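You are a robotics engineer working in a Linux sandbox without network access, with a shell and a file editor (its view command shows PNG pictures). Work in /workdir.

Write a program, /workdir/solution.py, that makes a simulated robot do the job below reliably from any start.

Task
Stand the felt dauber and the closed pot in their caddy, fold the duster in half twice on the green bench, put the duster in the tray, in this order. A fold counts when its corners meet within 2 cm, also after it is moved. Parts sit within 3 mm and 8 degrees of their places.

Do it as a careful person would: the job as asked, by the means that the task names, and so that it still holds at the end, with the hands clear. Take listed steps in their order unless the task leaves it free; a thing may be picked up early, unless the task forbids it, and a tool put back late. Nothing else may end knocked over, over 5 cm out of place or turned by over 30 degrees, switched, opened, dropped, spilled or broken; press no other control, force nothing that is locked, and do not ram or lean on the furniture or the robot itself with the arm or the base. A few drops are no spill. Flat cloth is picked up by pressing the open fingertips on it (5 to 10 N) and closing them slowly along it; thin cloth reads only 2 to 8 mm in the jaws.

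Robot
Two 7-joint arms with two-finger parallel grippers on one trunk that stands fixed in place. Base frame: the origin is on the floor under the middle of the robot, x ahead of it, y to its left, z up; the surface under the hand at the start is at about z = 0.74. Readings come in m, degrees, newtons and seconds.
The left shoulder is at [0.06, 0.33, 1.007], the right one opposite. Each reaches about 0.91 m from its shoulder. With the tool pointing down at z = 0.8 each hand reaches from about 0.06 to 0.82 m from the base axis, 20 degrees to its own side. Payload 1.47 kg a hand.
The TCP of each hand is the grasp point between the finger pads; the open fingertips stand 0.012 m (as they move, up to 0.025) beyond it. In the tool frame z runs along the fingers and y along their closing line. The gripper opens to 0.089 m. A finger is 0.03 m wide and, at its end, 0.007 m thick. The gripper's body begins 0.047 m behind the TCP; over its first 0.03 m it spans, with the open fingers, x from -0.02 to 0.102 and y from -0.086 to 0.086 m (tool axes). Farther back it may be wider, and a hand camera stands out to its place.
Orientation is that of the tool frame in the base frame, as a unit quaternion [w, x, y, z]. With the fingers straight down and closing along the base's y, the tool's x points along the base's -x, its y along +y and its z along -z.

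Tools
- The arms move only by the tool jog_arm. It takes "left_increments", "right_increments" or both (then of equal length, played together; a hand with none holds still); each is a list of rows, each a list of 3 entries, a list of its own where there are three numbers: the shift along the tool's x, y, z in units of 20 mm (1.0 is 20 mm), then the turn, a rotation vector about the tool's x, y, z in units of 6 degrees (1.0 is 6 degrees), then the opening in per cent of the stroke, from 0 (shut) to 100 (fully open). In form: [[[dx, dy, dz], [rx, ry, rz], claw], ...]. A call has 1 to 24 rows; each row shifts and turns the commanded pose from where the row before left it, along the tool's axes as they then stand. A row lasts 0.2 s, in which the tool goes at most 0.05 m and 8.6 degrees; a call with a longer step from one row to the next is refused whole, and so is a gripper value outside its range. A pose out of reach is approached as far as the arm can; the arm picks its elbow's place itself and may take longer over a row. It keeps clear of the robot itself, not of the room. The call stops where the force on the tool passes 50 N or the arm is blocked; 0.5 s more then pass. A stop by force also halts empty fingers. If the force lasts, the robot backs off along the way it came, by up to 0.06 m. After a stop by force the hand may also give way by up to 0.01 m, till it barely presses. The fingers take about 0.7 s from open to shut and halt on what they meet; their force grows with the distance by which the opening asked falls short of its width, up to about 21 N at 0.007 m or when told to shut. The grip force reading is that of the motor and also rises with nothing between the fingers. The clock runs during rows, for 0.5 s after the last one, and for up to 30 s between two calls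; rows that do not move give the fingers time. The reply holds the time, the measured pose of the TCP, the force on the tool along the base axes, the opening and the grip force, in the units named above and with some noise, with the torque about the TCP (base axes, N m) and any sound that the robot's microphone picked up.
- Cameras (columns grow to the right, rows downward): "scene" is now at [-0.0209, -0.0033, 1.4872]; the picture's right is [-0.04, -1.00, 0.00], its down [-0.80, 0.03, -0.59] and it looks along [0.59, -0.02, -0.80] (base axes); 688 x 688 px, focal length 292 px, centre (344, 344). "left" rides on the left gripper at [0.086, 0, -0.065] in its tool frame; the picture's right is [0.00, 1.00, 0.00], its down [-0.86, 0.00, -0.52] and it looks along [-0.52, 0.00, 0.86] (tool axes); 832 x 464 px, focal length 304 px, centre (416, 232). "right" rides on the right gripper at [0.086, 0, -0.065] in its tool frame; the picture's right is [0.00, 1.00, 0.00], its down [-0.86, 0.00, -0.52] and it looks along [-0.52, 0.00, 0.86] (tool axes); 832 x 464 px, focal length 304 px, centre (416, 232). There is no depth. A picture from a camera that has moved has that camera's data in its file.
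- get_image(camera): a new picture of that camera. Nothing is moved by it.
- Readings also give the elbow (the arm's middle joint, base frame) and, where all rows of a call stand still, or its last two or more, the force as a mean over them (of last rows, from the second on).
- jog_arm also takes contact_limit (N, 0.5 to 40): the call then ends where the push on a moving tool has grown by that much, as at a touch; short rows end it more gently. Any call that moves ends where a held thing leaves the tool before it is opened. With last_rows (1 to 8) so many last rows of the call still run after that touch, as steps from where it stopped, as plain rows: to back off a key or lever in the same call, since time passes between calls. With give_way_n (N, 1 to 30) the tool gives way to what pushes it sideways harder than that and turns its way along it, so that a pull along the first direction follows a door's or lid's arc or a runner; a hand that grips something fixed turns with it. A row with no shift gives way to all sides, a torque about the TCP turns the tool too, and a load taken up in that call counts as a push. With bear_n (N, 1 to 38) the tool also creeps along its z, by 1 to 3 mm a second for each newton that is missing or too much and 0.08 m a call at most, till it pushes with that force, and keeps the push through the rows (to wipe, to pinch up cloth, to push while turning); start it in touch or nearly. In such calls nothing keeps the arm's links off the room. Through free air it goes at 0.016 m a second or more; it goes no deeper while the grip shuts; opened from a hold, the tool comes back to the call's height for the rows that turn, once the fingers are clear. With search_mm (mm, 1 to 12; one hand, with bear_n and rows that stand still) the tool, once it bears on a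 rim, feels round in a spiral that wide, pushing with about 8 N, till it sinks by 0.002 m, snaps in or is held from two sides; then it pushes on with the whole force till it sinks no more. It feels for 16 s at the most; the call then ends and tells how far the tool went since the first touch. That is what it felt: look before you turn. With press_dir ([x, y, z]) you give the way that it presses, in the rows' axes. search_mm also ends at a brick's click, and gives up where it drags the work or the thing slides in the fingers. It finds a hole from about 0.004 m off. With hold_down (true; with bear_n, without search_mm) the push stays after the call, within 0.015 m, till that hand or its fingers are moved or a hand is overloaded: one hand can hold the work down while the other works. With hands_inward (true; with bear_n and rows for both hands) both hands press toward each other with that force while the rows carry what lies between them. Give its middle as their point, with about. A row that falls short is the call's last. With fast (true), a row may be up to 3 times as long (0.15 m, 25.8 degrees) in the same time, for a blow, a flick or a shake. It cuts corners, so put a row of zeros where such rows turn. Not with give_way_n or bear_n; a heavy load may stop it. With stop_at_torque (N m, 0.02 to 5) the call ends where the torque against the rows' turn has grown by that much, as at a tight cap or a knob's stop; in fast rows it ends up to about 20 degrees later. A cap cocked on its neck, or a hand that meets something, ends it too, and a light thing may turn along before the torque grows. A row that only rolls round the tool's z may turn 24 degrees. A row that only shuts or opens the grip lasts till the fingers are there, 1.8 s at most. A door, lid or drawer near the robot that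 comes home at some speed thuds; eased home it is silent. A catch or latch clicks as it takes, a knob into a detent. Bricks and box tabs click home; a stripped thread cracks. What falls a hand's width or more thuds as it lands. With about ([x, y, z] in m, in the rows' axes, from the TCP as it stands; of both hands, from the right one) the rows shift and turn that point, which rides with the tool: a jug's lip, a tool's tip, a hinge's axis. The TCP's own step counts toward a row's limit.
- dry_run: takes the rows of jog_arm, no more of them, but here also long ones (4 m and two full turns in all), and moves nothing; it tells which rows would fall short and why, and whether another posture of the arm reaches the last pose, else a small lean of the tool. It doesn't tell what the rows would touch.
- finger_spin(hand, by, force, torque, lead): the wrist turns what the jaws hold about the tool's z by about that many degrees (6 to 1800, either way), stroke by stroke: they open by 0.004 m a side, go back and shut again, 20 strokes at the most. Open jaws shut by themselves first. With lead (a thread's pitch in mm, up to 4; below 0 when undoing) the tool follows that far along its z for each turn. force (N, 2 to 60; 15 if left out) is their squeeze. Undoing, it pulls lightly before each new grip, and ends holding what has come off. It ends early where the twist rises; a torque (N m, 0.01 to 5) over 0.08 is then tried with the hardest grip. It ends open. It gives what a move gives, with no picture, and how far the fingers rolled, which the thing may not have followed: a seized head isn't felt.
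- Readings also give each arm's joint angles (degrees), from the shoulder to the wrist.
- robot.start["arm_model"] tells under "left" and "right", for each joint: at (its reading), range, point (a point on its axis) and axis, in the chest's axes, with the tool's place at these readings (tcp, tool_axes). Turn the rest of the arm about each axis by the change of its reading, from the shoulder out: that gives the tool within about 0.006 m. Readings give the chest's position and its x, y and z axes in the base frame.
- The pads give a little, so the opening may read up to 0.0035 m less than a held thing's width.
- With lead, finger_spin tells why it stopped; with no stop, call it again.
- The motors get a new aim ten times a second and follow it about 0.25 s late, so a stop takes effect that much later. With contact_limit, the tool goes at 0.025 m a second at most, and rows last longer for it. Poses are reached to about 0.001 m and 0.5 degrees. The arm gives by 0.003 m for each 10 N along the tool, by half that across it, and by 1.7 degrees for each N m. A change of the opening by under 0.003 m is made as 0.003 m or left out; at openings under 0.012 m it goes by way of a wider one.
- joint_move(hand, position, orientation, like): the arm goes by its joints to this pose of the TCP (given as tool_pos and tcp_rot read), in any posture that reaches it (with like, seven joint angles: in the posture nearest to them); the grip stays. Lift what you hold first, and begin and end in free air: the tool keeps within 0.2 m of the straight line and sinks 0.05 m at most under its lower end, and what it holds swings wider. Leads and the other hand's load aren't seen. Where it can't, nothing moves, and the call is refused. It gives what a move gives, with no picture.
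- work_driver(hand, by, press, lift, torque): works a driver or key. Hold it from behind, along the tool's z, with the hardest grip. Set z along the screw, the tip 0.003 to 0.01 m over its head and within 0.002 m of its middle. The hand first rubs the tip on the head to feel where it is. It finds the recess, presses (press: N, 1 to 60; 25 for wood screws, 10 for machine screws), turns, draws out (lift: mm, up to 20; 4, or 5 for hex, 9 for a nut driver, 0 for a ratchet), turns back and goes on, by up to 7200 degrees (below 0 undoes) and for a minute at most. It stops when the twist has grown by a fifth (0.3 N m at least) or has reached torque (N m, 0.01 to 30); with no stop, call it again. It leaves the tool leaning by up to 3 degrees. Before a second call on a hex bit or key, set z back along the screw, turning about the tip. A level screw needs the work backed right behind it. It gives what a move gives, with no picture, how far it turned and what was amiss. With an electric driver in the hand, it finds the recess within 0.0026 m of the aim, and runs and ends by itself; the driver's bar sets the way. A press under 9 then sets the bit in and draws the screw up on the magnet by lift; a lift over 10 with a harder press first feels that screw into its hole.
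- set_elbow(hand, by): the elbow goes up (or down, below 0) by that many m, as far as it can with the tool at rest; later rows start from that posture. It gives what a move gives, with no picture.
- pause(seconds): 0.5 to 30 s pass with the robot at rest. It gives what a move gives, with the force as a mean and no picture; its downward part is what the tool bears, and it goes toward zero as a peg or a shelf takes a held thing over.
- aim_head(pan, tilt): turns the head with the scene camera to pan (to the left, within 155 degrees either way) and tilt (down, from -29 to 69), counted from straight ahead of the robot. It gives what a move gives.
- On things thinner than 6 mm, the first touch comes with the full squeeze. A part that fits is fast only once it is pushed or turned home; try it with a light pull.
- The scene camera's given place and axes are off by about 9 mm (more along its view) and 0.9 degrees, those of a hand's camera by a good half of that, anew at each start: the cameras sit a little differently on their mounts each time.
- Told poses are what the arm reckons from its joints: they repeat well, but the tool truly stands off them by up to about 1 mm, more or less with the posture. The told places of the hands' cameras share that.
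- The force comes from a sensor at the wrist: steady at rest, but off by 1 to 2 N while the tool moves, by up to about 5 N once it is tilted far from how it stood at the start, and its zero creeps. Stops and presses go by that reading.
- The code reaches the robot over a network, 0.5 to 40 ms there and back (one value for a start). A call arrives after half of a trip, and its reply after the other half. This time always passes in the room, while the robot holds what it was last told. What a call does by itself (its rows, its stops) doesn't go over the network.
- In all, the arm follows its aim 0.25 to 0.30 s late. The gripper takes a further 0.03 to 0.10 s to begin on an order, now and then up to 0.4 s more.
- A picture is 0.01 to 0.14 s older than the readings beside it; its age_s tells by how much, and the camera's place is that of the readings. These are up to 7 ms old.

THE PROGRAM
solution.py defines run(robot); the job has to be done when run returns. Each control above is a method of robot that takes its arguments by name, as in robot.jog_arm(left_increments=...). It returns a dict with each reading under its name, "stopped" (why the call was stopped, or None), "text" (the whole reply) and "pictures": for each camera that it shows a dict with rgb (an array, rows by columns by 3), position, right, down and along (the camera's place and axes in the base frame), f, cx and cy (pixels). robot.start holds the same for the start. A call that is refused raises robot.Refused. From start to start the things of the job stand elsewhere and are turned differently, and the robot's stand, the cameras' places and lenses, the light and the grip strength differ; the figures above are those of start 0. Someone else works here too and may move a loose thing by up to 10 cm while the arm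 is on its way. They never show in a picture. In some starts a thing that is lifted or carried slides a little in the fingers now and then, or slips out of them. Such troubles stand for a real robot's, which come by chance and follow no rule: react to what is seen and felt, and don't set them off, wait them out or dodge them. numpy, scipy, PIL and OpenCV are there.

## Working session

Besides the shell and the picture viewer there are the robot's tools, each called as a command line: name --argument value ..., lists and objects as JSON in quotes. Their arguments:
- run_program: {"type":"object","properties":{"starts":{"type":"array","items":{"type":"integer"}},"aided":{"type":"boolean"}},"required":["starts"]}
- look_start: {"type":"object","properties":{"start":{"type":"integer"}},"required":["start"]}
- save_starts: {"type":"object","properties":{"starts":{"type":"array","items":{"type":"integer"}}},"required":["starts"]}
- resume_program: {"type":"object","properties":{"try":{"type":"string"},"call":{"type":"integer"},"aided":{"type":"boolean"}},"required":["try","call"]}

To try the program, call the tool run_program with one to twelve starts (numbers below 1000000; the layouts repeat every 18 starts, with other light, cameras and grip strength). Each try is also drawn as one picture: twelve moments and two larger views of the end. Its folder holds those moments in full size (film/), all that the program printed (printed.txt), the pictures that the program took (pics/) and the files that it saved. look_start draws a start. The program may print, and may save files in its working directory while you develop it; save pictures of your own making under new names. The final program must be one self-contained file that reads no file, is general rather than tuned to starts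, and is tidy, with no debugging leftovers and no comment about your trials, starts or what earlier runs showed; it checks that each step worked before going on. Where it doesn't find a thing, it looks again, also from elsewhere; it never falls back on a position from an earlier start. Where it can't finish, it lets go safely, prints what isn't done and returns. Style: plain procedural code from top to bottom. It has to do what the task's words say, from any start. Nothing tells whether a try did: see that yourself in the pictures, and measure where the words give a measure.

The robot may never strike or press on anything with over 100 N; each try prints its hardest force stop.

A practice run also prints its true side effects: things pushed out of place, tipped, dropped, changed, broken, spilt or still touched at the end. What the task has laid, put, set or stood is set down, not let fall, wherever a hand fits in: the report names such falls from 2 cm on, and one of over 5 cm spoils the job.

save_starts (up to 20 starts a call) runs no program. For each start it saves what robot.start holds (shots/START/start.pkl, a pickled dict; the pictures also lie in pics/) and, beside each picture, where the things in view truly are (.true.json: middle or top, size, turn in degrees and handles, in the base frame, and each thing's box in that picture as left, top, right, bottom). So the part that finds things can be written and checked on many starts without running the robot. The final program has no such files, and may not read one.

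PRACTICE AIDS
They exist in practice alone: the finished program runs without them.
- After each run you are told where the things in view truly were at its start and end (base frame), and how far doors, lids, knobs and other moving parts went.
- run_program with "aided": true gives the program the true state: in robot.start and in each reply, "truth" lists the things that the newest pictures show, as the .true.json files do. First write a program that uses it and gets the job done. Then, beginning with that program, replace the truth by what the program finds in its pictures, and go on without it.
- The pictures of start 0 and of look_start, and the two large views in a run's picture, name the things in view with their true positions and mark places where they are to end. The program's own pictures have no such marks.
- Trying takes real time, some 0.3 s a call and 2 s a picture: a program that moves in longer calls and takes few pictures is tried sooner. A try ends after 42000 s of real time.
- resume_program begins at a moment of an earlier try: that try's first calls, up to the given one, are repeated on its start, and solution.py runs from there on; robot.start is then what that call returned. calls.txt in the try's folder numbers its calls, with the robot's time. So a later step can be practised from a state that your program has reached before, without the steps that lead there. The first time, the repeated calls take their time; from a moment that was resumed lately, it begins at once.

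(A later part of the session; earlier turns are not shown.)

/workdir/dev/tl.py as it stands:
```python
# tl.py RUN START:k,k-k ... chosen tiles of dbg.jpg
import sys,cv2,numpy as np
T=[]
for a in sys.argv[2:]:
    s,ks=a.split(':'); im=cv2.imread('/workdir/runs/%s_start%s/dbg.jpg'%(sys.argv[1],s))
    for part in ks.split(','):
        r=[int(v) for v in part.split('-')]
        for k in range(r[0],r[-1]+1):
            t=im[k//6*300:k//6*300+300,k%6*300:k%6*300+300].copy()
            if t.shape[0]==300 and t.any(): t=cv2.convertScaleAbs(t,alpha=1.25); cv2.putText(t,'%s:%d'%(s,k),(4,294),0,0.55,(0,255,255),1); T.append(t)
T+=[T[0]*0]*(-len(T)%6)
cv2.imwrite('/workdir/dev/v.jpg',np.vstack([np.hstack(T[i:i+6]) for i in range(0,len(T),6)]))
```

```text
truly, at the end (base frame, m): caddy middle [0.4, -0.101, 0.748], turned -90.0 degrees; turned pot middle [0.401, -0.073, 0.763], turned 39.0 degrees; turned lid middle [0.401, -0.072, 0.79], turned -109.0 degrees; felt dauber middle [0.4, -0.144, 0.771], turned 20.0 degrees; duster middle [0.596, -0.084, 0.748], its own corners [[0.643, 0.005, 0.752], [0.647, 0.007, 0.747], [0.642, 0.006, 0.748], [0.643, 0.012, 0.75]], 26% lying open; green bench top [0.59, -0.22, 0.74], turned 180.0 degrees; tray top [0.589, -0.086, 0.745], turned -80.0 degrees; fan shaft middle [0.308, -0.684, 0.825], turned -90.0 degrees; maple pillar middle [0.362, -0.417, 0.822], turned -90.0 degrees; red tape gun middle [0.454, 0.55, 0.769], turned 0.0 degrees; turned tree middle [0.308, -0.543, 0.783], turned -90.0 degrees; turned tree middle [0.308, -0.59, 0.783], turned -90.0 degrees; turned tree middle [0.308, -0.496, 0.783], turned -90.0 degrees; turned tree middle [0.308, -0.637, 0.783], turned -90.0 degrees; maple pillar middle [0.362, -0.369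, 0.822], turned -90.0 degrees; pyramid base middle [0.495, -0.54, 0.755], turned -90.0 degrees
truly, parts that move: postal carton right wall turns from 90 (shut) to 0 (open) degrees: 2 at the start, 2 to 2 on the way, 2 at the end; postal carton right bottom flap turns from 90 (shut) to 0 (open) degrees: -0 at the start, -0 to -0 on the way, -0 at the end; postal carton back wall turns from 90 (shut) to 0 (open) degrees: 178 at the start, 178 to 178 on the way, 178 at the end; postal carton back bottom flap turns from 90 (shut) to 0 (open) degrees: 0 at the start, 0 to 0 on the way, 0 at the end; postal carton back top flap turns from 90 (shut) to 0 (open) degrees: 0 at the start, 0 to 0 on the way, 0 at the end
Done.

start 112: the program ran to its end; ended at 1107 s after 572 calls; force stops 0; side effects: none; picture: runs/101_start112/film.png
truly, at the start (base frame, m): caddy middle [0.517, -0.281, 0.748], turned -90.0 degrees; turned pot middle [0.507, -0.072, 0.759], turned 168.0 degrees; turned lid middle [0.422, -0.22, 0.756], turned -19.0 degrees; felt dauber middle [0.38, -0.343, 0.767], turned 67.0 degrees; duster middle [0.518, 0.072, 0.76], its own corners [[0.546, 0.123, 0.741], [0.608, 0.043, 0.754], [0.413, 0.011, 0.741], [0.496, 0.153, 0.742]], 26% lying open; green bench top [0.69, -0.37, 0.74], turned 180.0 degrees; tray top [0.699, -0.223, 0.745], turned -75.0 degrees; maple pillar middle [0.462, -0.423, 0.822], turned -90.0 degrees; red candle middle [0.408, -0.423, 0.78], turned -90.0 degrees; maple pillar middle [0.462, -0.471, 0.822], turned -90.0 degrees; red candle middle [0.408, -0.471, 0.78], turned -90.0 degrees; maple pillar middle [0.462, -0.519, 0.822], turned -90.0 degrees; red candle middle [0.408, -0.519, 0.78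], turned -90.0 degrees; pillar rack middle [0.435, -0.495, 0.752], turned -90.0 degrees; maple pillar middle [0.462, -0.567, 0.822], turned -90.0 degrees; red candle middle [0.408, -0.567, 0.78], turned -90.0 degrees
truly, at the end (base frame, m): caddy middle [0.519, -0.282, 0.748], turned -91.0 degrees; turned pot middle [0.52, -0.255, 0.763], turned 168.0 degrees; turned lid middle [0.519, -0.255, 0.79], turned -19.0 degrees; felt dauber middle [0.518, -0.325, 0.771], turned 66.0 degrees; duster middle [0.455, 0.157, 0.745], its own corners [[0.52, 0.251, 0.753], [0.431, 0.114, 0.752], [0.529, 0.23, 0.741], [0.533, 0.223, 0.752]], 26% lying open; green bench top [0.69, -0.37, 0.74], turned 180.0 degrees; tray top [0.699, -0.223, 0.745], turned -75.0 degrees; maple pillar middle [0.462, -0.567, 0.822], turned -90.0 degrees; maple pillar middle [0.462, -0.519, 0.822], turned -90.0 degrees; maple pillar middle [0.462, -0.471, 0.822], turned -90.0 degrees; maple pillar middle [0.462, -0.423, 0.822], turned -90.0 degrees; red candle middle [0.408, -0.567, 0.78], turned -90.0 degrees; red candle middle [0.408, -0.519, 0.78], turned -90.0 degrees; turned tree middle [0.408, -0.646, 0.783], turned -90.0 degrees; red candle middle [0.408, -0.471, 0.78], turned -90.0 degrees; turned tree middle [0.408, -0.693, 0.783], turned -90.0 degrees
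truly, parts that move: postal carton right bottom flap turns from 90 (shut) to 0 (open) degrees: -0 at the start, -0 to -0 on the way, -0 at the end; postal carton back bottom flap turns from 90 (shut) to 0 (open) degrees: 0 at the start, 0 to 0 on the way, 0 at the end; postal carton right wall turns from 90 (shut) to 0 (open) degrees: 2 at the start, 2 to 2 on the way, 2 at the end; postal carton back wall turns from 90 (shut) to 0 (open) degrees: 178 at the start, 178 to 178 on the way, 178 at the end; postal carton back top flap turns from 90 (shut) to 0 (open) degrees: 0 at the start, 0 to 0 on the way, 0 at the end; postal carton front bottom flap turns from 90 (shut) to 0 (open) degrees: 0 at the start, 0 to 0 on the way, 0 at the end; postal carton left bottom flap turns from 90 (shut) to 0 (open) degrees: 0 at the start, 0 to 0 on the way, 0 at the end; postal carton left wall turns from 90 (shut) to 0 (open) degrees: 2 at the start, 2 to 2 on the way, 2 at the end
Not done: time.

start 113: the program ran to its end; ended at 1116 s after 542 calls; force stops 0; side effects: none; picture: runs/101_start113/film.png
truly, at the start (base frame, m): caddy middle [0.511, -0.266, 0.748], turned -82.0 degrees; turned pot middle [0.378, -0.12, 0.759], turned 31.0 degrees; turned lid middle [0.373, -0.261, 0.756], turned -38.0 degrees; felt dauber middle [0.516, -0.116, 0.767], turned -38.0 degrees; duster middle [0.598, 0.041, 0.76], its own corners [[0.625, 0.08, 0.742], [0.69, 0.018, 0.755], [0.502, -0.021, 0.741], [0.567, 0.115, 0.742]], 26% lying open; green bench top [0.69, -0.37, 0.74], turned 180.0 degrees; tray top [0.707, -0.244, 0.745], turned -70.0 degrees; maple pillar middle [0.462, -0.423, 0.822], turned -90.0 degrees; maple pillar middle [0.462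, -0.471, 0.822], turned -90.0 degrees; red candle middle [0.408, -0.423, 0.78], turned -90.0 degrees; maple pillar middle [0.462, -0.519, 0.822], turned -90.0 degrees; red candle middle [0.408, -0.471, 0.78], turned -90.0 degrees; red candle middle [0.408, -0.519, 0.78], turned -90.0 degrees; pillar rack middle [0.435, -0.495, 0.752], turned -90.0 degrees; maple pillar middle [0.462, -0.567, 0.822], turned -90.0 degrees; red candle middle [0.408, -0.567, 0.78], turned -90.0 degrees
truly, at the end (base frame, m): caddy middle [0.511, -0.266, 0.748], turned -82.0 degrees; turned pot middle [0.508, -0.238, 0.763], turned 31.0 degrees; turned lid middle [0.508, -0.238, 0.79], turned -37.0 degrees; felt dauber middle [0.517, -0.308, 0.771], turned -38.0 degrees; duster middle [0.548, 0.087, 0.755], its own corners [[0.561, 0.01, 0.741], [0.381, 0.064, 0.743], [0.6, 0.027, 0.741], [0.637, 0.149, 0.748]], 29% lying open; green bench top [0.69, -0.37, 0.74], turned 180.0 degrees; tray top [0.707, -0.244, 0.745], turned -70.0 degrees; maple pillar middle [0.462, -0.567, 0.822], turned -90.0 degrees; maple pillar middle [0.462, -0.519, 0.822], turned -90.0 degrees; maple pillar middle [0.462, -0.471, 0.822], turned -90.0 degrees; maple pillar middle [0.462, -0.423, 0.822], turned -90.0 degrees; red candle middle [0.408, -0.567, 0.78], turned -90.0 degrees; red candle middle [0.408, -0.519, 0.78], turned -90.0 degrees; turned tree middle [0.408, -0.646, 0.783], turned -90.0 degrees; red candle middle [0.408, -0.471, 0.78], turned -90.0 degrees; turned tree middle [0.408, -0.693, 0.783], turned -90.0 degrees
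truly, parts that move: postal carton back bottom flap turns from 90 (shut) to 0 (open) degrees: 0 at the start, 0 to 0 on the way, 0 at the end; postal carton back wall turns from 90 (shut) to 0 (open) degrees: 178 at the start, 178 to 178 on the way, 178 at the end; postal carton back top flap turns from 90 (shut) to 0 (open) degrees: 0 at the start, 0 to 0 on the way, 0 at the end; postal carton front bottom flap turns from 90 (shut) to 0 (open) degrees: 0 at the start, 0 to 0 on the way, 0 at the end; postal carton left bottom flap turns from 90 (shut) to 0 (open) degrees: 0 at the start, 0 to 0 on the way, 0 at the end; postal carton left wall turns from 90 (shut) to 0 (open) degrees: 2 at the start, 2 to 2 on the way, 2 at the end; postal carton left top flap turns from 90 (shut) to 0 (open) degrees: 0 at the start, 0 to 0 on the way, 0 at the end
Not done: time.

start 114: the program ran to its end; ended at 1140 s after 591 calls; force stops 0; side effects: none; picture: runs/101_start114/film.png
truly, at the start (base frame, m): caddy middle [0.502, -0.127, 0.748], turned -113.0 degrees; turned pot middle [0.394, -0.167, 0.759], turned 98.0 degrees; turned lid middle [0.402, -0.294, 0.756], turned -164.0 degrees; felt dauber middle [0.409, -0.109, 0.767], turned 7.0 degrees; duster middle [0.532, 0.132, 0.764], its own corners [[0.552, 0.165, 0.74], [0.623, 0.13, 0.757], [0.443, 0.057, 0.742], [0.479, 0.193, 0.741]], 25% lying open; green bench top [0.69, -0.32, 0.74], turned 180.0 degrees; tray top [0.704, -0.176, 0.745], turned -94.0 degrees; maple pillar middle [0.462, -0.373, 0.822], turned -90.0 degrees; maple pillar middle [0.462, -0.421, 0.822], turned -90.0 degrees; red candle middle [0.408, -0.373, 0.78], turned -90.0 degrees; maple pillar middle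 [0.462, -0.469, 0.822], turned -90.0 degrees; red candle middle [0.408, -0.421, 0.78], turned -90.0 degrees; red candle middle [0.408, -0.469, 0.78], turned -90.0 degrees; pillar rack middle [0.435, -0.445, 0.752], turned -90.0 degrees; maple pillar middle [0.462, -0.517, 0.822], turned -90.0 degrees; red candle middle [0.408, -0.517, 0.78], turned -90.0 degrees
truly, at the end (base frame, m): caddy middle [0.502, -0.126, 0.748], turned -113.0 degrees; turned pot middle [0.513, -0.1, 0.763], turned 98.0 degrees; turned lid middle [0.513, -0.1, 0.79], turned -164.0 degrees; felt dauber middle [0.485, -0.166, 0.771], turned 7.0 degrees; duster middle [0.453, 0.136, 0.743], its own corners [[0.522, 0.294, 0.741], [0.529, 0.289, 0.749], [0.526, -0.015, 0.748], [0.525, -0.018, 0.741]], 49% lying open; green bench top [0.69, -0.32, 0.74], turned 180.0 degrees; tray top [0.704, -0.176, 0.745], turned -94.0 degrees; maple pillar middle [0.462, -0.517, 0.822], turned -90.0 degrees; maple pillar middle [0.462, -0.469, 0.822], turned -90.0 degrees; maple pillar middle [0.462, -0.421, 0.822], turned -90.0 degrees; turned tree middle [0.408, -0.596, 0.783], turned -90.0 degrees; red candle middle [0.408, -0.517, 0.78], turned -90.0 degrees; turned tree middle [0.408, -0.643, 0.783], turned -90.0 degrees; red candle middle [0.408, -0.469, 0.78], turned -90.0 degrees; fan shaft middle [0.408, -0.784, 0.825], turned -90.0 degrees; turned tree middle [0.408, -0.69, 0.783], turned -90.0 degrees
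truly, parts that move: postal carton back bottom flap turns from 90 (shut) to 0 (open) degrees: 0 at the start, 0 to 0 on the way, 0 at the end; postal carton right wall turns from 90 (shut) to 0 (open) degrees: 2 at the start, 2 to 2 on the way, 2 at the end; postal carton back wall turns from 90 (shut) to 0 (open) degrees: 178 at the start, 178 to 178 on the way, 178 at the end; postal carton right top flap turns from 90 (shut) to 0 (open) degrees: -0 at the start, -0 to -0 on the way, -0 at the end; postal carton back top flap turns from 90 (shut) to 0 (open) degrees: 0 at the start, 0 to 0 on the way, 0 at the end; postal carton front bottom flap turns from 90 (shut) to 0 (open) degrees: 0 at the start, 0 to 0 on the way, 0 at the end; postal carton left bottom flap turns from 90 (shut) to 0 (open) degrees: 0 at the start, 0 to 0 on the way, 0 at the end; postal carton left wall turns from 90 (shut) to 0 (open) degrees: 2 at the start, 2 to 2 on the way, 2 at the end
Not done: time.

start 115: the program ran to its end; ended at 509 s after 300 calls; force stops 0; side effects: none; picture: runs/101_start115/film.png
truly, at the start (base frame, m): caddy middle [0.339, -0.058, 0.748], turned 94.0 degrees; turned pot middle [0.253, -0.005, 0.759], turned 162.0 degrees; turned lid middle [0.343, -0.228, 0.756], turned 124.0 degrees; felt dauber middle [0.246, -0.236, 0.767], turned 8.0 degrees; duster middle [0.428, 0.191, 0.76], its own corners [[0.462, 0.236, 0.741], [0.516, 0.152, 0.756], [0.332, 0.146, 0.741], [0.406, 0.27, 0.742]], 26% lying open; green bench top [0.54, -0.27, 0.74], turned 180.0 degrees; tray top [0.563, -0.161, 0.745], turned -93.0 degrees; maple pillar middle [0.312, -0.323, 0.822], turned -90.0 degrees; maple pillar middle [0.312,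 -0.371, 0.822], turned -90.0 degrees; maple pillar middle [0.312, -0.419, 0.822], turned -90.0 degrees; red candle middle [0.258, -0.323, 0.78], turned -90.0 degrees; tray middle [0.563, -0.161, 0.755], turned -93.0 degrees; vane wheel middle [0.478, -0.38, 0.763], turned -90.0 degrees; red candle middle [0.258, -0.371, 0.78], turned -90.0 degrees; maple pillar middle [0.312, -0.467, 0.822], turned -90.0 degrees; pillar rack middle [0.285, -0.395, 0.752], turned -90.0 degrees
truly, at the end (base frame, m): caddy middle [0.339, -0.058, 0.748], turned 94.0 degrees; turned pot middle [0.341, -0.086, 0.763], turned 162.0 degrees; turned lid middle [0.341, -0.085, 0.79], turned 125.0 degrees; felt dauber middle [0.336, -0.016, 0.771], turned 11.0 degrees; duster middle [0.556, -0.141, 0.748], its own corners [[0.624, -0.076, 0.759], [0.627, -0.065, 0.746], [0.622, -0.065, 0.748], [0.612, -0.064, 0.748]], 26% lying open; green bench top [0.54, -0.27, 0.74], turned 180.0 degrees; tray top [0.563, -0.161, 0.745], turned -93.0 degrees; maple pillar middle [0.312, -0.467, 0.822], turned -90.0 degrees; red tape gun middle [0.404, 0.5, 0.769], turned 0.0 degrees; maple pillar middle [0.312, -0.419, 0.822], turned -90.0 degrees; pyramid base middle [0.445, -0.59, 0.755], turned -90.0 degrees; fan shaft middle [0.258, -0.734, 0.825], turned -90.0 degrees; turned tree middle [0.258, -0.546, 0.783], turned -90.0 degrees; turned tree middle [0.258, -0.593, 0.783], turned -90.0 degrees; maple pillar middle [0.312, -0.371, 0.822], turned -90.0 degrees; turned tree middle [0.258, -0.64, 0.783], turned -90.0 degrees
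truly, parts that move: postal carton back wall turns from 90 (shut) to 0 (open) degrees: 178 at the start, 178 to 178 on the way, 178 at the end; postal carton back top flap turns from 90 (shut) to 0 (open) degrees: 0 at the start, 0 to 0 on the way, 0 at the end; postal carton back bottom flap turns from 90 (shut) to 0 (open) degrees: 0 at the start, 0 to 0 on the way, 0 at the end; postal carton left wall turns from 90 (shut) to 0 (open) degrees: 2 at the start, 2 to 2 on the way, 2 at the end; postal carton front bottom flap turns from 90 (shut) to 0 (open) degrees: 0 at the start, 0 to 0 on the way, 0 at the end; postal carton left top flap turns from 90 (shut) to 0 (open) degrees: 0 at the start, 0 to 0 on the way, 0 at the end
Done.

start 116: the program ran to its end; ended at 452 s after 255 calls; force stops 0; side effects: none; picture: runs/101_start116/film.png
truly, at the start (base frame, m): caddy middle [0.555, -0.335, 0.748], turned -90.0 degrees; turned pot middle [0.569, -0.099, 0.759], turned 23.0 degrees; turned lid middle [0.452, -0.361, 0.756], turned -164.0 degrees; felt dauber middle [0.513, -0.217, 0.767], turned -41.0 degrees; duster middle [0.57, 0.064, 0.757], its own corners [[0.614, 0.089, 0.741], [0.664, 0.023, 0.756], [0.46, 0.037, 0.741], [0.566, 0.152, 0.741]], 29% lying open; green bench top [0.74, -0.42, 0.74], turned 180.0 degrees; tray top [0.739, -0.306, 0.745], turned -83.0 degrees; maple pillar middle [0.512, -0.473, 0.822], turned -90.0 degrees; maple pillar middle [0.512, -0.521, 0.822], turned -90.0 degrees; red candle middle [0.458, -0.473, 0.78], turned -90.0 degrees; maple pillar middle [0.512, -0.569, 0.822], turned -90.0 degrees; red candle middle [0.458, -0.521, 0.78], turned -90.0 degrees; red candle middle [0.458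, -0.569, 0.78], turned -90.0 degrees; maple pillar middle [0.512, -0.617, 0.822], turned -90.0 degrees; pillar rack middle [0.485, -0.545, 0.752], turned -90.0 degrees; red candle middle [0.458, -0.617, 0.78], turned -90.0 degrees
truly, at the end (base frame, m): caddy middle [0.557, -0.335, 0.748], turned -90.0 degrees; turned pot middle [0.557, -0.307, 0.763], turned 24.0 degrees; turned lid middle [0.557, -0.307, 0.79], turned -165.0 degrees; felt dauber middle [0.557, -0.377, 0.771], turned -41.0 degrees; duster middle [0.74, -0.301, 0.748], its own corners [[0.662, -0.245, 0.752], [0.655, -0.229, 0.751], [0.656, -0.234, 0.751], [0.652, -0.245, 0.751]], 27% lying open; green bench top [0.74, -0.42, 0.74], turned 180.0 degrees; tray top [0.739, -0.306, 0.745], turned -83.0 degrees; maple pillar middle [0.512, -0.569, 0.822], turned -90.0 degrees; maple pillar middle [0.512, -0.521, 0.822], turned -90.0 degrees; maple pillar middle [0.512, -0.617, 0.822], turned -90.0 degrees; maple pillar middle [0.512, -0.473, 0.822], turned -90.0 degrees; red candle middle [0.458, -0.569, 0.78], turned -90.0 degrees; red candle middle [0.458, -0.521, 0.78], turned -90.0 degrees; red candle middle [0.458, -0.617, 0.78], turned -90.0 degrees; red candle middle [0.458, -0.473, 0.78], turned -90.0 degrees; turned tree middle [0.458, -0.696, 0.783], turned -90.0 degrees
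truly, parts that move: postal carton back bottom flap turns from 90 (shut) to 0 (open) degrees: 0 at the start, 0 to 0 on the way, 0 at the end; postal carton right bottom flap turns from 90 (shut) to 0 (open) degrees: -0 at the start, -0 to -0 on the way, -0 at the end; postal carton back wall turns from 90 (shut) to 0 (open) degrees: 178 at the start, 178 to 178 on the way, 178 at the end; postal carton front bottom flap turns from 90 (shut) to 0 (open) degrees: 0 at the start, 0 to 0 on the way, 0 at the end; postal carton left bottom flap turns from 90 (shut) to 0 (open) degrees: 0 at the start, 0 to 0 on the way, 0 at the end; postal carton left wall turns from 90 (shut) to 0 (open) degrees: 2 at the start, 2 to 2 on the way, 2 at the end; postal carton back top flap turns from 90 (shut) to 0 (open) degrees: 0 at the start, 0 to 0 on the way, 0 at the end
Done.

start 117: the program ran to its end; ended at 1126 s after 572 calls; force stops 0; side effects: none; picture: runs/101_start117/film.png
truly, at the start (base frame, m): caddy middle [0.55, -0.15, 0.748], turned -90.0 degrees; turned pot middle [0.454, -0.072, 0.759], turned 52.0 degrees; turned lid middle [0.629, 0.04, 0.756], turned -150.0 degrees; felt dauber middle [0.463, -0.211, 0.767], turned 125.0 degrees; duster middle [0.57, 0.16, 0.759], its own corners [[0.598, 0.207, 0.743], [0.664, 0.144, 0.766], [0.479, 0.098, 0.741], [0.52, 0.248, 0.743]], 28% lying open; green bench top [0.74, -0.27, 0.74], turned 180.0 degrees; tray top [0.726, -0.149, 0.745], turned -101.0 degrees; maple pillar middle [0.512, -0.323, 0.822], turned -90.0 degrees; maple pillar middle [0.512, -0.371, 0.822], turned -90.0 degrees; red candle middle [0.458, -0.323, 0.78], turned -90.0 degrees; red candle middle [0.458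, -0.371, 0.78], turned -90.0 degrees; maple pillar middle [0.512, -0.419, 0.822], turned -90.0 degrees; red candle middle [0.458, -0.419, 0.78], turned -90.0 degrees; pillar rack middle [0.485, -0.395, 0.752], turned -90.0 degrees; maple pillar middle [0.512, -0.467, 0.822], turned -90.0 degrees; red candle middle [0.458, -0.467, 0.78], turned -90.0 degrees
truly, at the end (base frame, m): caddy middle [0.551, -0.15, 0.748], turned -90.0 degrees; turned pot middle [0.551, -0.121, 0.763], turned 52.0 degrees; turned lid middle [0.551, -0.121, 0.79], turned -149.0 degrees; felt dauber middle [0.551, -0.192, 0.771], turned 125.0 degrees; duster middle [0.732, -0.145, 0.749], its own corners [[0.682, -0.039, 0.751], [0.711, -0.054, 0.746], [0.71, -0.056, 0.746], [0.695, -0.124, 0.761]], 27% lying open; green bench top [0.74, -0.27, 0.74], turned 180.0 degrees; tray top [0.726, -0.149, 0.745], turned -101.0 degrees; fan shaft middle [0.458, -0.734, 0.825], turned -90.0 degrees; maple pillar middle [0.512, -0.467, 0.822], turned -90.0 degrees; turned tree middle [0.458, -0.546, 0.783], turned -90.0 degrees; turned tree middle [0.458, -0.593, 0.783], turned -90.0 degrees; turned tree middle [0.458, -0.64, 0.783], turned -90.0 degrees; maple pillar middle [0.512, -0.419, 0.822], turned -90.0 degrees; red candle middle [0.458, -0.467, 0.78], turned -90.0 degrees; turned tree middle [0.458, -0.687, 0.783], turned -90.0 degrees; red candle middle [0.458, -0.419, 0.78], turned -90.0 degrees
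truly, parts that move: postal carton right bottom flap turns from 90 (shut) to 0 (open) degrees: -0 at the start, -0 to -0 on the way, -0 at the end; postal carton back bottom flap turns from 90 (shut) to 0 (open) degrees: 0 at the start, 0 to 0 on the way, 0 at the end; postal carton back wall turns from 90 (shut) to 0 (open) degrees: 178 at the start, 178 to 178 on the way, 178 at the end; postal carton back top flap turns from 90 (shut) to 0 (open) degrees: 0 at the start, 0 to 0 on the way, 0 at the end; postal carton front bottom flap turns from 90 (shut) to 0 (open) degrees: 0 at the start, 0 to 0 on the way, 0 at the end
Not done: time.

start 118: the program ran to its end; ended at 1136 s after 606 calls; force stops 0; side effects: none; picture: runs/101_start118/film.png
truly, at the start (base frame, m): caddy middle [0.469, -0.256, 0.748], turned -92.0 degrees; turned pot middle [0.392, -0.113, 0.759], turned -137.0 degrees; turned lid middle [0.342, -0.277, 0.756], turned -88.0 degrees; felt dauber middle [0.331, -0.351, 0.767], turned -37.0 degrees; duster middle [0.56, 0.101, 0.76], its own corners [[0.599, 0.137, 0.745], [0.66, 0.079, 0.76], [0.456, 0.049, 0.741], [0.549, 0.181, 0.743]], 28% lying open; green bench top [0.64, -0.37, 0.74], turned 180.0 degrees; tray top [0.647, -0.24, 0.745], turned -88.0 degrees; maple pillar middle [0.412, -0.423, 0.822], turned -90.0 degrees; maple pillar middle [0.412, -0.471, 0.822], turned -90.0 degrees; maple pillar middle [0.412, -0.519, 0.822], turned -90.0 degrees; red candle middle [0.358, -0.423, 0.78], turned -90.0 degrees; red candle middle [0.358, -0.471, 0.78], turned -90.0 degrees; maple pillar middle [0.412, -0.567, 0.822], turned -90.0 degrees; red candle middle [0.358, -0.519, 0.78], turned -90.0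 degrees; pillar rack middle [0.385, -0.495, 0.752], turned -90.0 degrees; red candle middle [0.358, -0.567, 0.78], turned -90.0 degrees
truly, at the end (base frame, m): caddy middle [0.468, -0.256, 0.748], turned -92.0 degrees; turned pot middle [0.47, -0.228, 0.763], turned -135.0 degrees; turned lid middle [0.47, -0.228, 0.79], turned -91.0 degrees; felt dauber middle [0.467, -0.299, 0.771], turned -36.0 degrees; duster middle [0.602, 0.074, 0.741], its own corners [[0.517, 0.24, 0.741], [0.767, 0.217, 0.747], [0.738, -0.098, 0.746], [0.49, -0.074, 0.741]], 90% lying open; green bench top [0.64, -0.37, 0.74], turned 180.0 degrees; tray top [0.647, -0.24, 0.745], turned -88.0 degrees; maple pillar middle [0.412, -0.567, 0.822], turned -90.0 degrees; maple pillar middle [0.412, -0.519, 0.822], turned -90.0 degrees; maple pillar middle [0.412, -0.471, 0.822], turned -90.0 degrees; maple pillar middle [0.412, -0.423, 0.822], turned -90.0 degrees; red candle middle [0.358, -0.567, 0.78], turned -90.0 degrees; red candle middle [0.358, -0.519, 0.78], turned -90.0 degrees; turned tree middle [0.358, -0.646, 0.783], turned -90.0 degrees; red candle middle [0.358, -0.471, 0.78], turned -90.0 degrees; postal carton back bottom flap middle [0.391, 0.6, 0.751], turned to 0.0 degrees (shut 90.0, open 0.0)
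truly, parts that move: postal carton back bottom flap turns from 90 (shut) to 0 (open) degrees: 0 at the start, 0 to 0 on the way, 0 at the end; postal carton back wall turns from 90 (shut) to 0 (open) degrees: 178 at the start, 178 to 178 on the way, 178 at the end; postal carton back top flap turns from 90 (shut) to 0 (open) degrees: 0 at the start, 0 to 0 on the way, 0 at the end; postal carton front bottom flap turns from 90 (shut) to 0 (open) degrees: 0 at the start, 0 to 0 on the way, 0 at the end; postal carton left bottom flap turns from 90 (shut) to 0 (open) degrees: 0 at the start, 0 to 0 on the way, 0 at the end; postal carton left wall turns from 90 (shut) to 0 (open) degrees: 2 at the start, 2 to 2 on the way, 2 at the end; postal carton left top flap turns from 90 (shut) to 0 (open) degrees: 0 at the start, 0 to 0 on the way, 0 at the end
Not done: time.

start 124: the program ran to its end; ended at 1113 s after 597 calls; force stops 0; side effects: none; picture: runs/101_start124/film.png
truly, at the start (base frame, m): caddy middle [0.443, -0.146, 0.748], turned -100.0 degrees; turned pot middle [0.346, -0.168, 0.759], turned 165.0 degrees; turned lid middle [0.419, -0.015, 0.756], turned 44.0 degrees; felt dauber middle [0.394, -0.253, 0.767], turned -131.0 degrees; duster middle [0.442, 0.207, 0.754], its own corners [[0.511, 0.195, 0.742], [0.531, 0.154, 0.761], [0.318, 0.185, 0.741], [0.442, 0.3, 0.741]], 30% lying open; green bench top [0.64, -0.27, 0.74], turned 180.0 degrees; tray top [0.642, -0.118, 0.745], turned -76.0 degrees; maple pillar middle [0.412, -0.323, 0.822], turned -90.0 degrees; maple pillar middle [0.412, -0.371, 0.822], turned -90.0 degrees; maple pillar middle [0.412, -0.419, 0.822], turned -90.0 degrees; red candle middle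 [0.358, -0.323, 0.78], turned -90.0 degrees; red candle middle [0.358, -0.371, 0.78], turned -90.0 degrees; maple pillar middle [0.412, -0.467, 0.822], turned -90.0 degrees; red candle middle [0.358, -0.419, 0.78], turned -90.0 degrees; pillar rack middle [0.385, -0.395, 0.752], turned -90.0 degrees; red candle middle [0.358, -0.467, 0.78], turned -90.0 degrees
truly, at the end (base frame, m): caddy middle [0.444, -0.147, 0.748], turned -99.0 degrees; turned pot middle [0.449, -0.119, 0.763], turned 166.0 degrees; turned lid middle [0.449, -0.119, 0.79], turned 44.0 degrees; felt dauber middle [0.437, -0.19, 0.771], turned -131.0 degrees; duster middle [0.645, -0.112, 0.749], its own corners [[0.692, -0.018, 0.747], [0.692, -0.023, 0.753], [0.696, -0.022, 0.746], [0.687, -0.038, 0.747]], 25% lying open; green bench top [0.64, -0.27, 0.74], turned 180.0 degrees; tray top [0.642, -0.118, 0.745], turned -76.0 degrees; maple pillar middle [0.412, -0.467, 0.822], turned -90.0 degrees; fan shaft middle [0.358, -0.734, 0.825], turned -90.0 degrees; maple pillar middle [0.412, -0.419, 0.822], turned -90.0 degrees; turned tree middle [0.358, -0.546, 0.783], turned -90.0 degrees; turned tree middle [0.358, -0.593, 0.783], turned -90.0 degrees; turned tree middle [0.358, -0.64, 0.783], turned -90.0 degrees; red candle middle [0.358, -0.467, 0.78], turned -90.0 degrees; maple pillar middle [0.412, -0.371, 0.822], turned -90.0 degrees; turned tree middle [0.358, -0.687, 0.783], turned -90.0 degrees
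truly, parts that move: postal carton right bottom flap turns from 90 (shut) to 0 (open) degrees: -0 at the start, -0 to -0 on the way, -0 at the end; postal carton right wall turns from 90 (shut) to 0 (open) degrees: 2 at the start, 2 to 2 on the way, 2 at the end; postal carton back bottom flap turns from 90 (shut) to 0 (open) degrees: 0 at the start, 0 to 0 on the way, 0 at the end; postal carton back wall turns from 90 (shut) to 0 (open) degrees: 178 at the start, 178 to 178 on the way, 178 at the end; postal carton back top flap turns from 90 (shut) to 0 (open) degrees: 0 at the start, 0 to 0 on the way, 0 at the end; postal carton front bottom flap turns from 90 (shut) to 0 (open) degrees: 0 at the start, 0 to 0 on the way, 0 at the end; postal carton left bottom flap turns from 90 (shut) to 0 (open) degrees: 0 at the start, 0 to 0 on the way, 0 at the end
Done.
```

```bash
cd /workdir; python3 dev/ls.py 101; grep -h plan runs/101*/log.txt | tr '\n' ' '
```

```text
108 [0:.26] S [1:.65] S [2:.95] U [3:.97] U [4:.99] U [5:.98] S [6:.97] U [7:1.02] F1 [8:.52 g4,11] PE(d42 w7.7>7.7) F2 [9:.25 g63 s0,2] pat [10:.26] [11:.27] p0.0,2.6 S [12:.25] [13:.25] p0.0,4.5 S [14:.25] [15:.25] S [16:.29] p6.1 p6.1 p1.9 K [17:.24] p0.0,5.1 S [18:.24] S [19:.27] S [20:.75] U [21:.77] [22:.77] S [23:.98] U
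109 [0:.27] S [1:.69] S [2:.81] U [3:.85] U [4:.98] U [5:.98] S [6:1.00] U [7:1.01] U [8:1.02] U [9:1.02] S [10:1.02] U [11:1.02] U [12:1.02] U [13:1.03] S [14:1.02] F1 [15:.53 g12,39] PE(d42 w8.7>3.6) F2 [16:.28 g46 s9,10] pat [17:.28 g50 s1,2] slide [18:.28 g50 s5,5] PE(d50 w6.7>6.7) draw_in [19:.27 g44 s5,6] lay_in_tray do_job
110 [0:.28] S [1:.69] S [2:.89] U [3:.90] U [4:1.01] F1 [5:.52 g5,5] PE(d42 w5.2>5.2) F2 [6:.27 g9 s8,5] pat [7:.27 g9 s1,2] slide [8:.27 g28 s18,8] [9:.27 g28 s1,1] slide [10:.27 g29 s18,8] PE(d50 w5.6>5.6) draw_in [11:.27 g23 s14,1] slide [12:.27 g23 s16,0] smooth [13:.27 g9 s1,1] lay_in_tray do_job
111 [0:.30] S [1:.69] S [2:1.01] F1 [3:.52 g8,8] PE(d42 w6.8>6.8) F2 [4:.27 g12 s0,2] pat [5:.27 g12 s1,2] slide [6:.28 g11 s0,1] PE(d50 w3.2>3.2) draw_in [7:.27 g7 s0,2] lay_in_tray do_job
112 [0:.27] S [1:.69] S [2:.84] U [3:.85] U [4:.86] U [5:.86] S [6:.72] S [7:.99] U [8:1.01] F1 [9:.52 g4,8] PE(d42 w7.5>7.5) F2 [10:.27 g17 s7,1] pat [11:.27 g13 s2,2] slide [12:.27 g16 s0,1] slide [13:.27 g14 s1,1] PE(d50 w2.7>2.7) draw_in [14:.30] slide [15:.32] lay_in_tray [16:.22] [17:.31] p6.1 p6.1 p2.0 K [18:.26] S [19:.44] S [20:.45] S [21:.91] U [22:.99] F1 [23:.52 g14,17] PE(d42 w6.8>6.8) F2 [24:.26 g16,18 s48,48] pat
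113 [0:.28] S [1:.61] S [2:.93] U [3:.97] U [4:1.00] F1 [5:.51 g11,13] PE(d42 w6.5>6.5) F2 [6:.24 g97 s48,12] pat [7:.26 g62 s47,1] S [8:.20] S [9:.21] S [10:.32] S [11:.37] S [12:.47] S [13:.54] p8.5 p6.5 p4.4 K [14:.36] S [15:.47] S [16:.49] S [17:.49] p2.4,0.0 S [18:.48] p2.4 K
114 [0:.25] S [1:.34] S [2:.78] U [3:.87] U [4:.98] F1 [5:.52 g11,14] PE(d42 w11.2>11.2) F2 [6:.33] S [7:.32] S [8:.47] S [9:.73] S [10:1.01] F1 [11:.52 g9,16] PE(d42 w2.5>2.5) F2 [12:.27 g31 s22,12] pat [13:.27 g17 s7,8] slide [14:.27 g17 s1,10] PE(d50 w3.1>3.1) draw_in [15:.28 g20 s25,32] slide [16:.29 g37 s4,36] smooth [17:.29 g31 s4,29] smooth [18:.29 g28 s6,26] smooth [19:.29 g27 s20,24] lay_in_tray [20:.19 g27] [21:.29 g27 s20,22] p8.1 p5.6 p2.0 K [22:.27] S [23:.89] U [24:1.00] F1
115 [0:.27] S [1:.91] U [2:.95] U [3:.98] F1 [4:.52 g5,8] PE(d42 w7.2>7.2) F2 [5:.26 g7 s0,4] pat [6:.26 g5 s0,4] slide [7:.28 g36 s22,12] slide [8:.28 g37 s22,13] PE(d50 w3.6>3.6) draw_in [9:.28 g29 s26,1] smooth [10:.28 g23 s24,16] smooth [11:.27 g20 s14,1] lay_in_tray do_job
116 [0:.30] S [1:.74] U [2:.77] S [3:.99] F1 [4:.52 g6,8] PE(d42 w4.7>4.7) F2 [5:.26 g9 s8,3] pat [6:.26 g12 s7,1] slide [7:.26 g12 s1,1] PE(d50 w4.7>4.7) draw_in [8:.28 g17 s0,4] slide [9:.28 g17 s1,3] lay_in_tray do_job
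117 [0:.29] S [1:.48] S [2:.66] S [3:.61] S [4:.64] S [5:1.01] F1 [6:.53 g8,36] PE(d42 w2.6>2.6) F2 [7:.26 g46 s30,9] pat [8:.26 g33 s15,4] slide [9:.26 g33 s18,2] PE(d50 w2.9>2.9) draw_in [10:.26 g34 s28,1] smooth [11:.27 g33 s26,5] smooth [12:.27 g34 s23,7] smooth [13:.27 g34 s23,7] lay_in_tray [14:.18] [15:.26 g34 s25,1] p1.9 K [16:.27] S [17:.26] S [18:.47] S [19:.59] S [20:.95] U [21:.99] F1 [22:.52 g6,7] PE(d42 w7.0>7.0) F2 [23:.27 g6,21 s0,5] pat [24:.29 g84 s4,1] slide [25:.29 g85 s1,2] PE(d50 w2.9>2.9) draw_in
118 [0:.30] S [1:.74] S [2:.81] U [3:.87] U [4:.91] U [5:.91] S [6:.93] U [7:.93] U [8:.93] U [9:.93] S [10:.86] U [11:.89] U [12:.92] U [13:.92] S [14:.92] U [15:.93] U [16:.93] U [17:.93] S [18:.89] U [19:.93] U [20:.94] U [21:.93] S [22:.94] U [23:.94] U [24:.94] U
124 [0:.31] S [1:.80] U [2:.83] S [3:1.01] F1 [4:.52 g6,7] PE(d42 w7.1>7.1) F2 [5:.26 g12 s8,1] pat [6:.26 g10 s6,1] slide [7:.26 g11 s7,2] PE(d50 w2.4>2.4) draw_in [8:.29 g20 s16,23] slide [9:.29 g25 s14,20] smooth [10:.29 g24 s12,20] smooth [11:.29 g25 s14,18] smooth [12:.29 g24 s13,18] lay_in_tray [13:.21] [14:.29 g24 s0,20] p2.0 K [15:.28] S [16:.56] S [17:.90] U [18:.98] U [19:.99] U [20:.99] S [21:1.01] U [22:1.02] F1 [23:.53 g5,20] PE(d42 w7.1>7.1) F2 [24:.26 g29 s1,1] pat [25:.27 g29 s1,1] slide [26:.27 g29 s1,1] PE(d50 w4.8>4.8) draw_in [27:.27 g21 s1,8] slide [28:.27 g21 s0,8] lay_in_tray do_job
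t847   plan (-1, 0) t467   plan (-1, 12) t375   plan (-1, 20) t653   plan (-1, 20) t794   plan (1, 40) t448   plan (-1, 8) t410   plan (1, 12) t553   plan (1, 12) t1119   plan (1, 12) t427   plan (-1, 24) t1076   plan (-1, 24) 
```

```bash
cd /workdir; python3 dev/tl.py 101 118:2,5,6,10,14,22 109:2,5,6,10,14,15 117:5-7,21-24 124:20,22,23 108:7,9
```

```text
(no output)
```

View /workdir/dev/v.jpg

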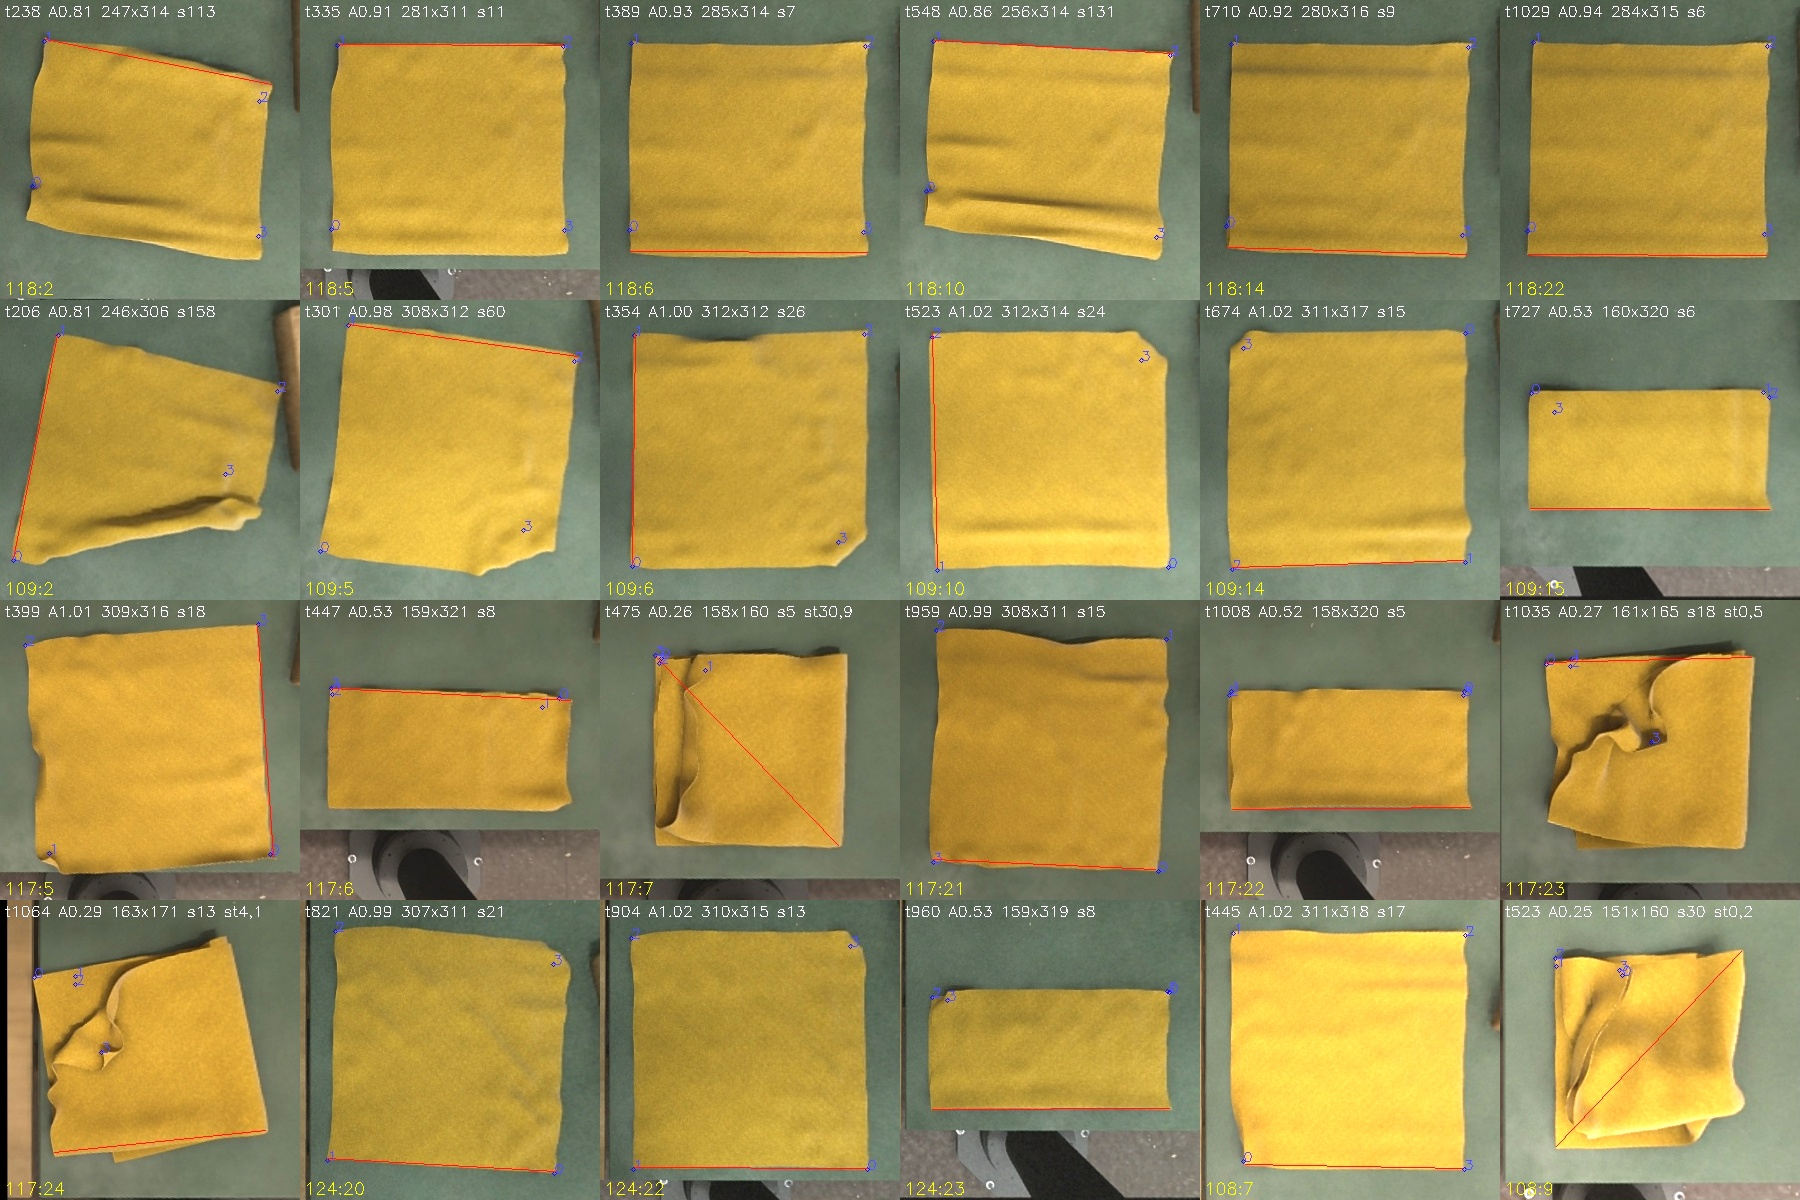

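```bash
cd /workdir; python3 dev/tl.py 101 112:23,24 113:5,6 114:5,6 110:7,8 115:6,7 108:8,10 112:13,14 114:14,15 124:7,8; grep -h -A3 'pinch_edge True d42' runs/101_start{108,112,113,117}/log.txt | grep -v ' T A' | cut -c1-120
```

```text
t508  pinch_edge True d42 w7.7>7.7 gap 10,11
t517 FOLD_STRIP  
t544 PAT  gap 80
--
t538  pinch_edge True d42 w7.5>7.5 gap 7,34
t548 FOLD_STRIP  
t569 PAT  gap 13
--
t1061  pinch_edge True d42 w6.8>6.8 gap 17,23
t1071 FOLD_STRIP  
t1101 PAT  gap 14,26
--
t358  pinch_edge True d42 w6.5>6.5 gap 13,19
t367 FOLD_STRIP  
t389 PAT  gap 62
--
t459  pinch_edge True d42 w2.6>2.6 gap 8,32
t469 FOLD_STRIP  
t491 PAT  gap 33
--
t1020  pinch_edge True d42 w7.0>7.0 gap 7,17
t1030 FOLD_STRIP  
t1057 PAT  gap 84
```

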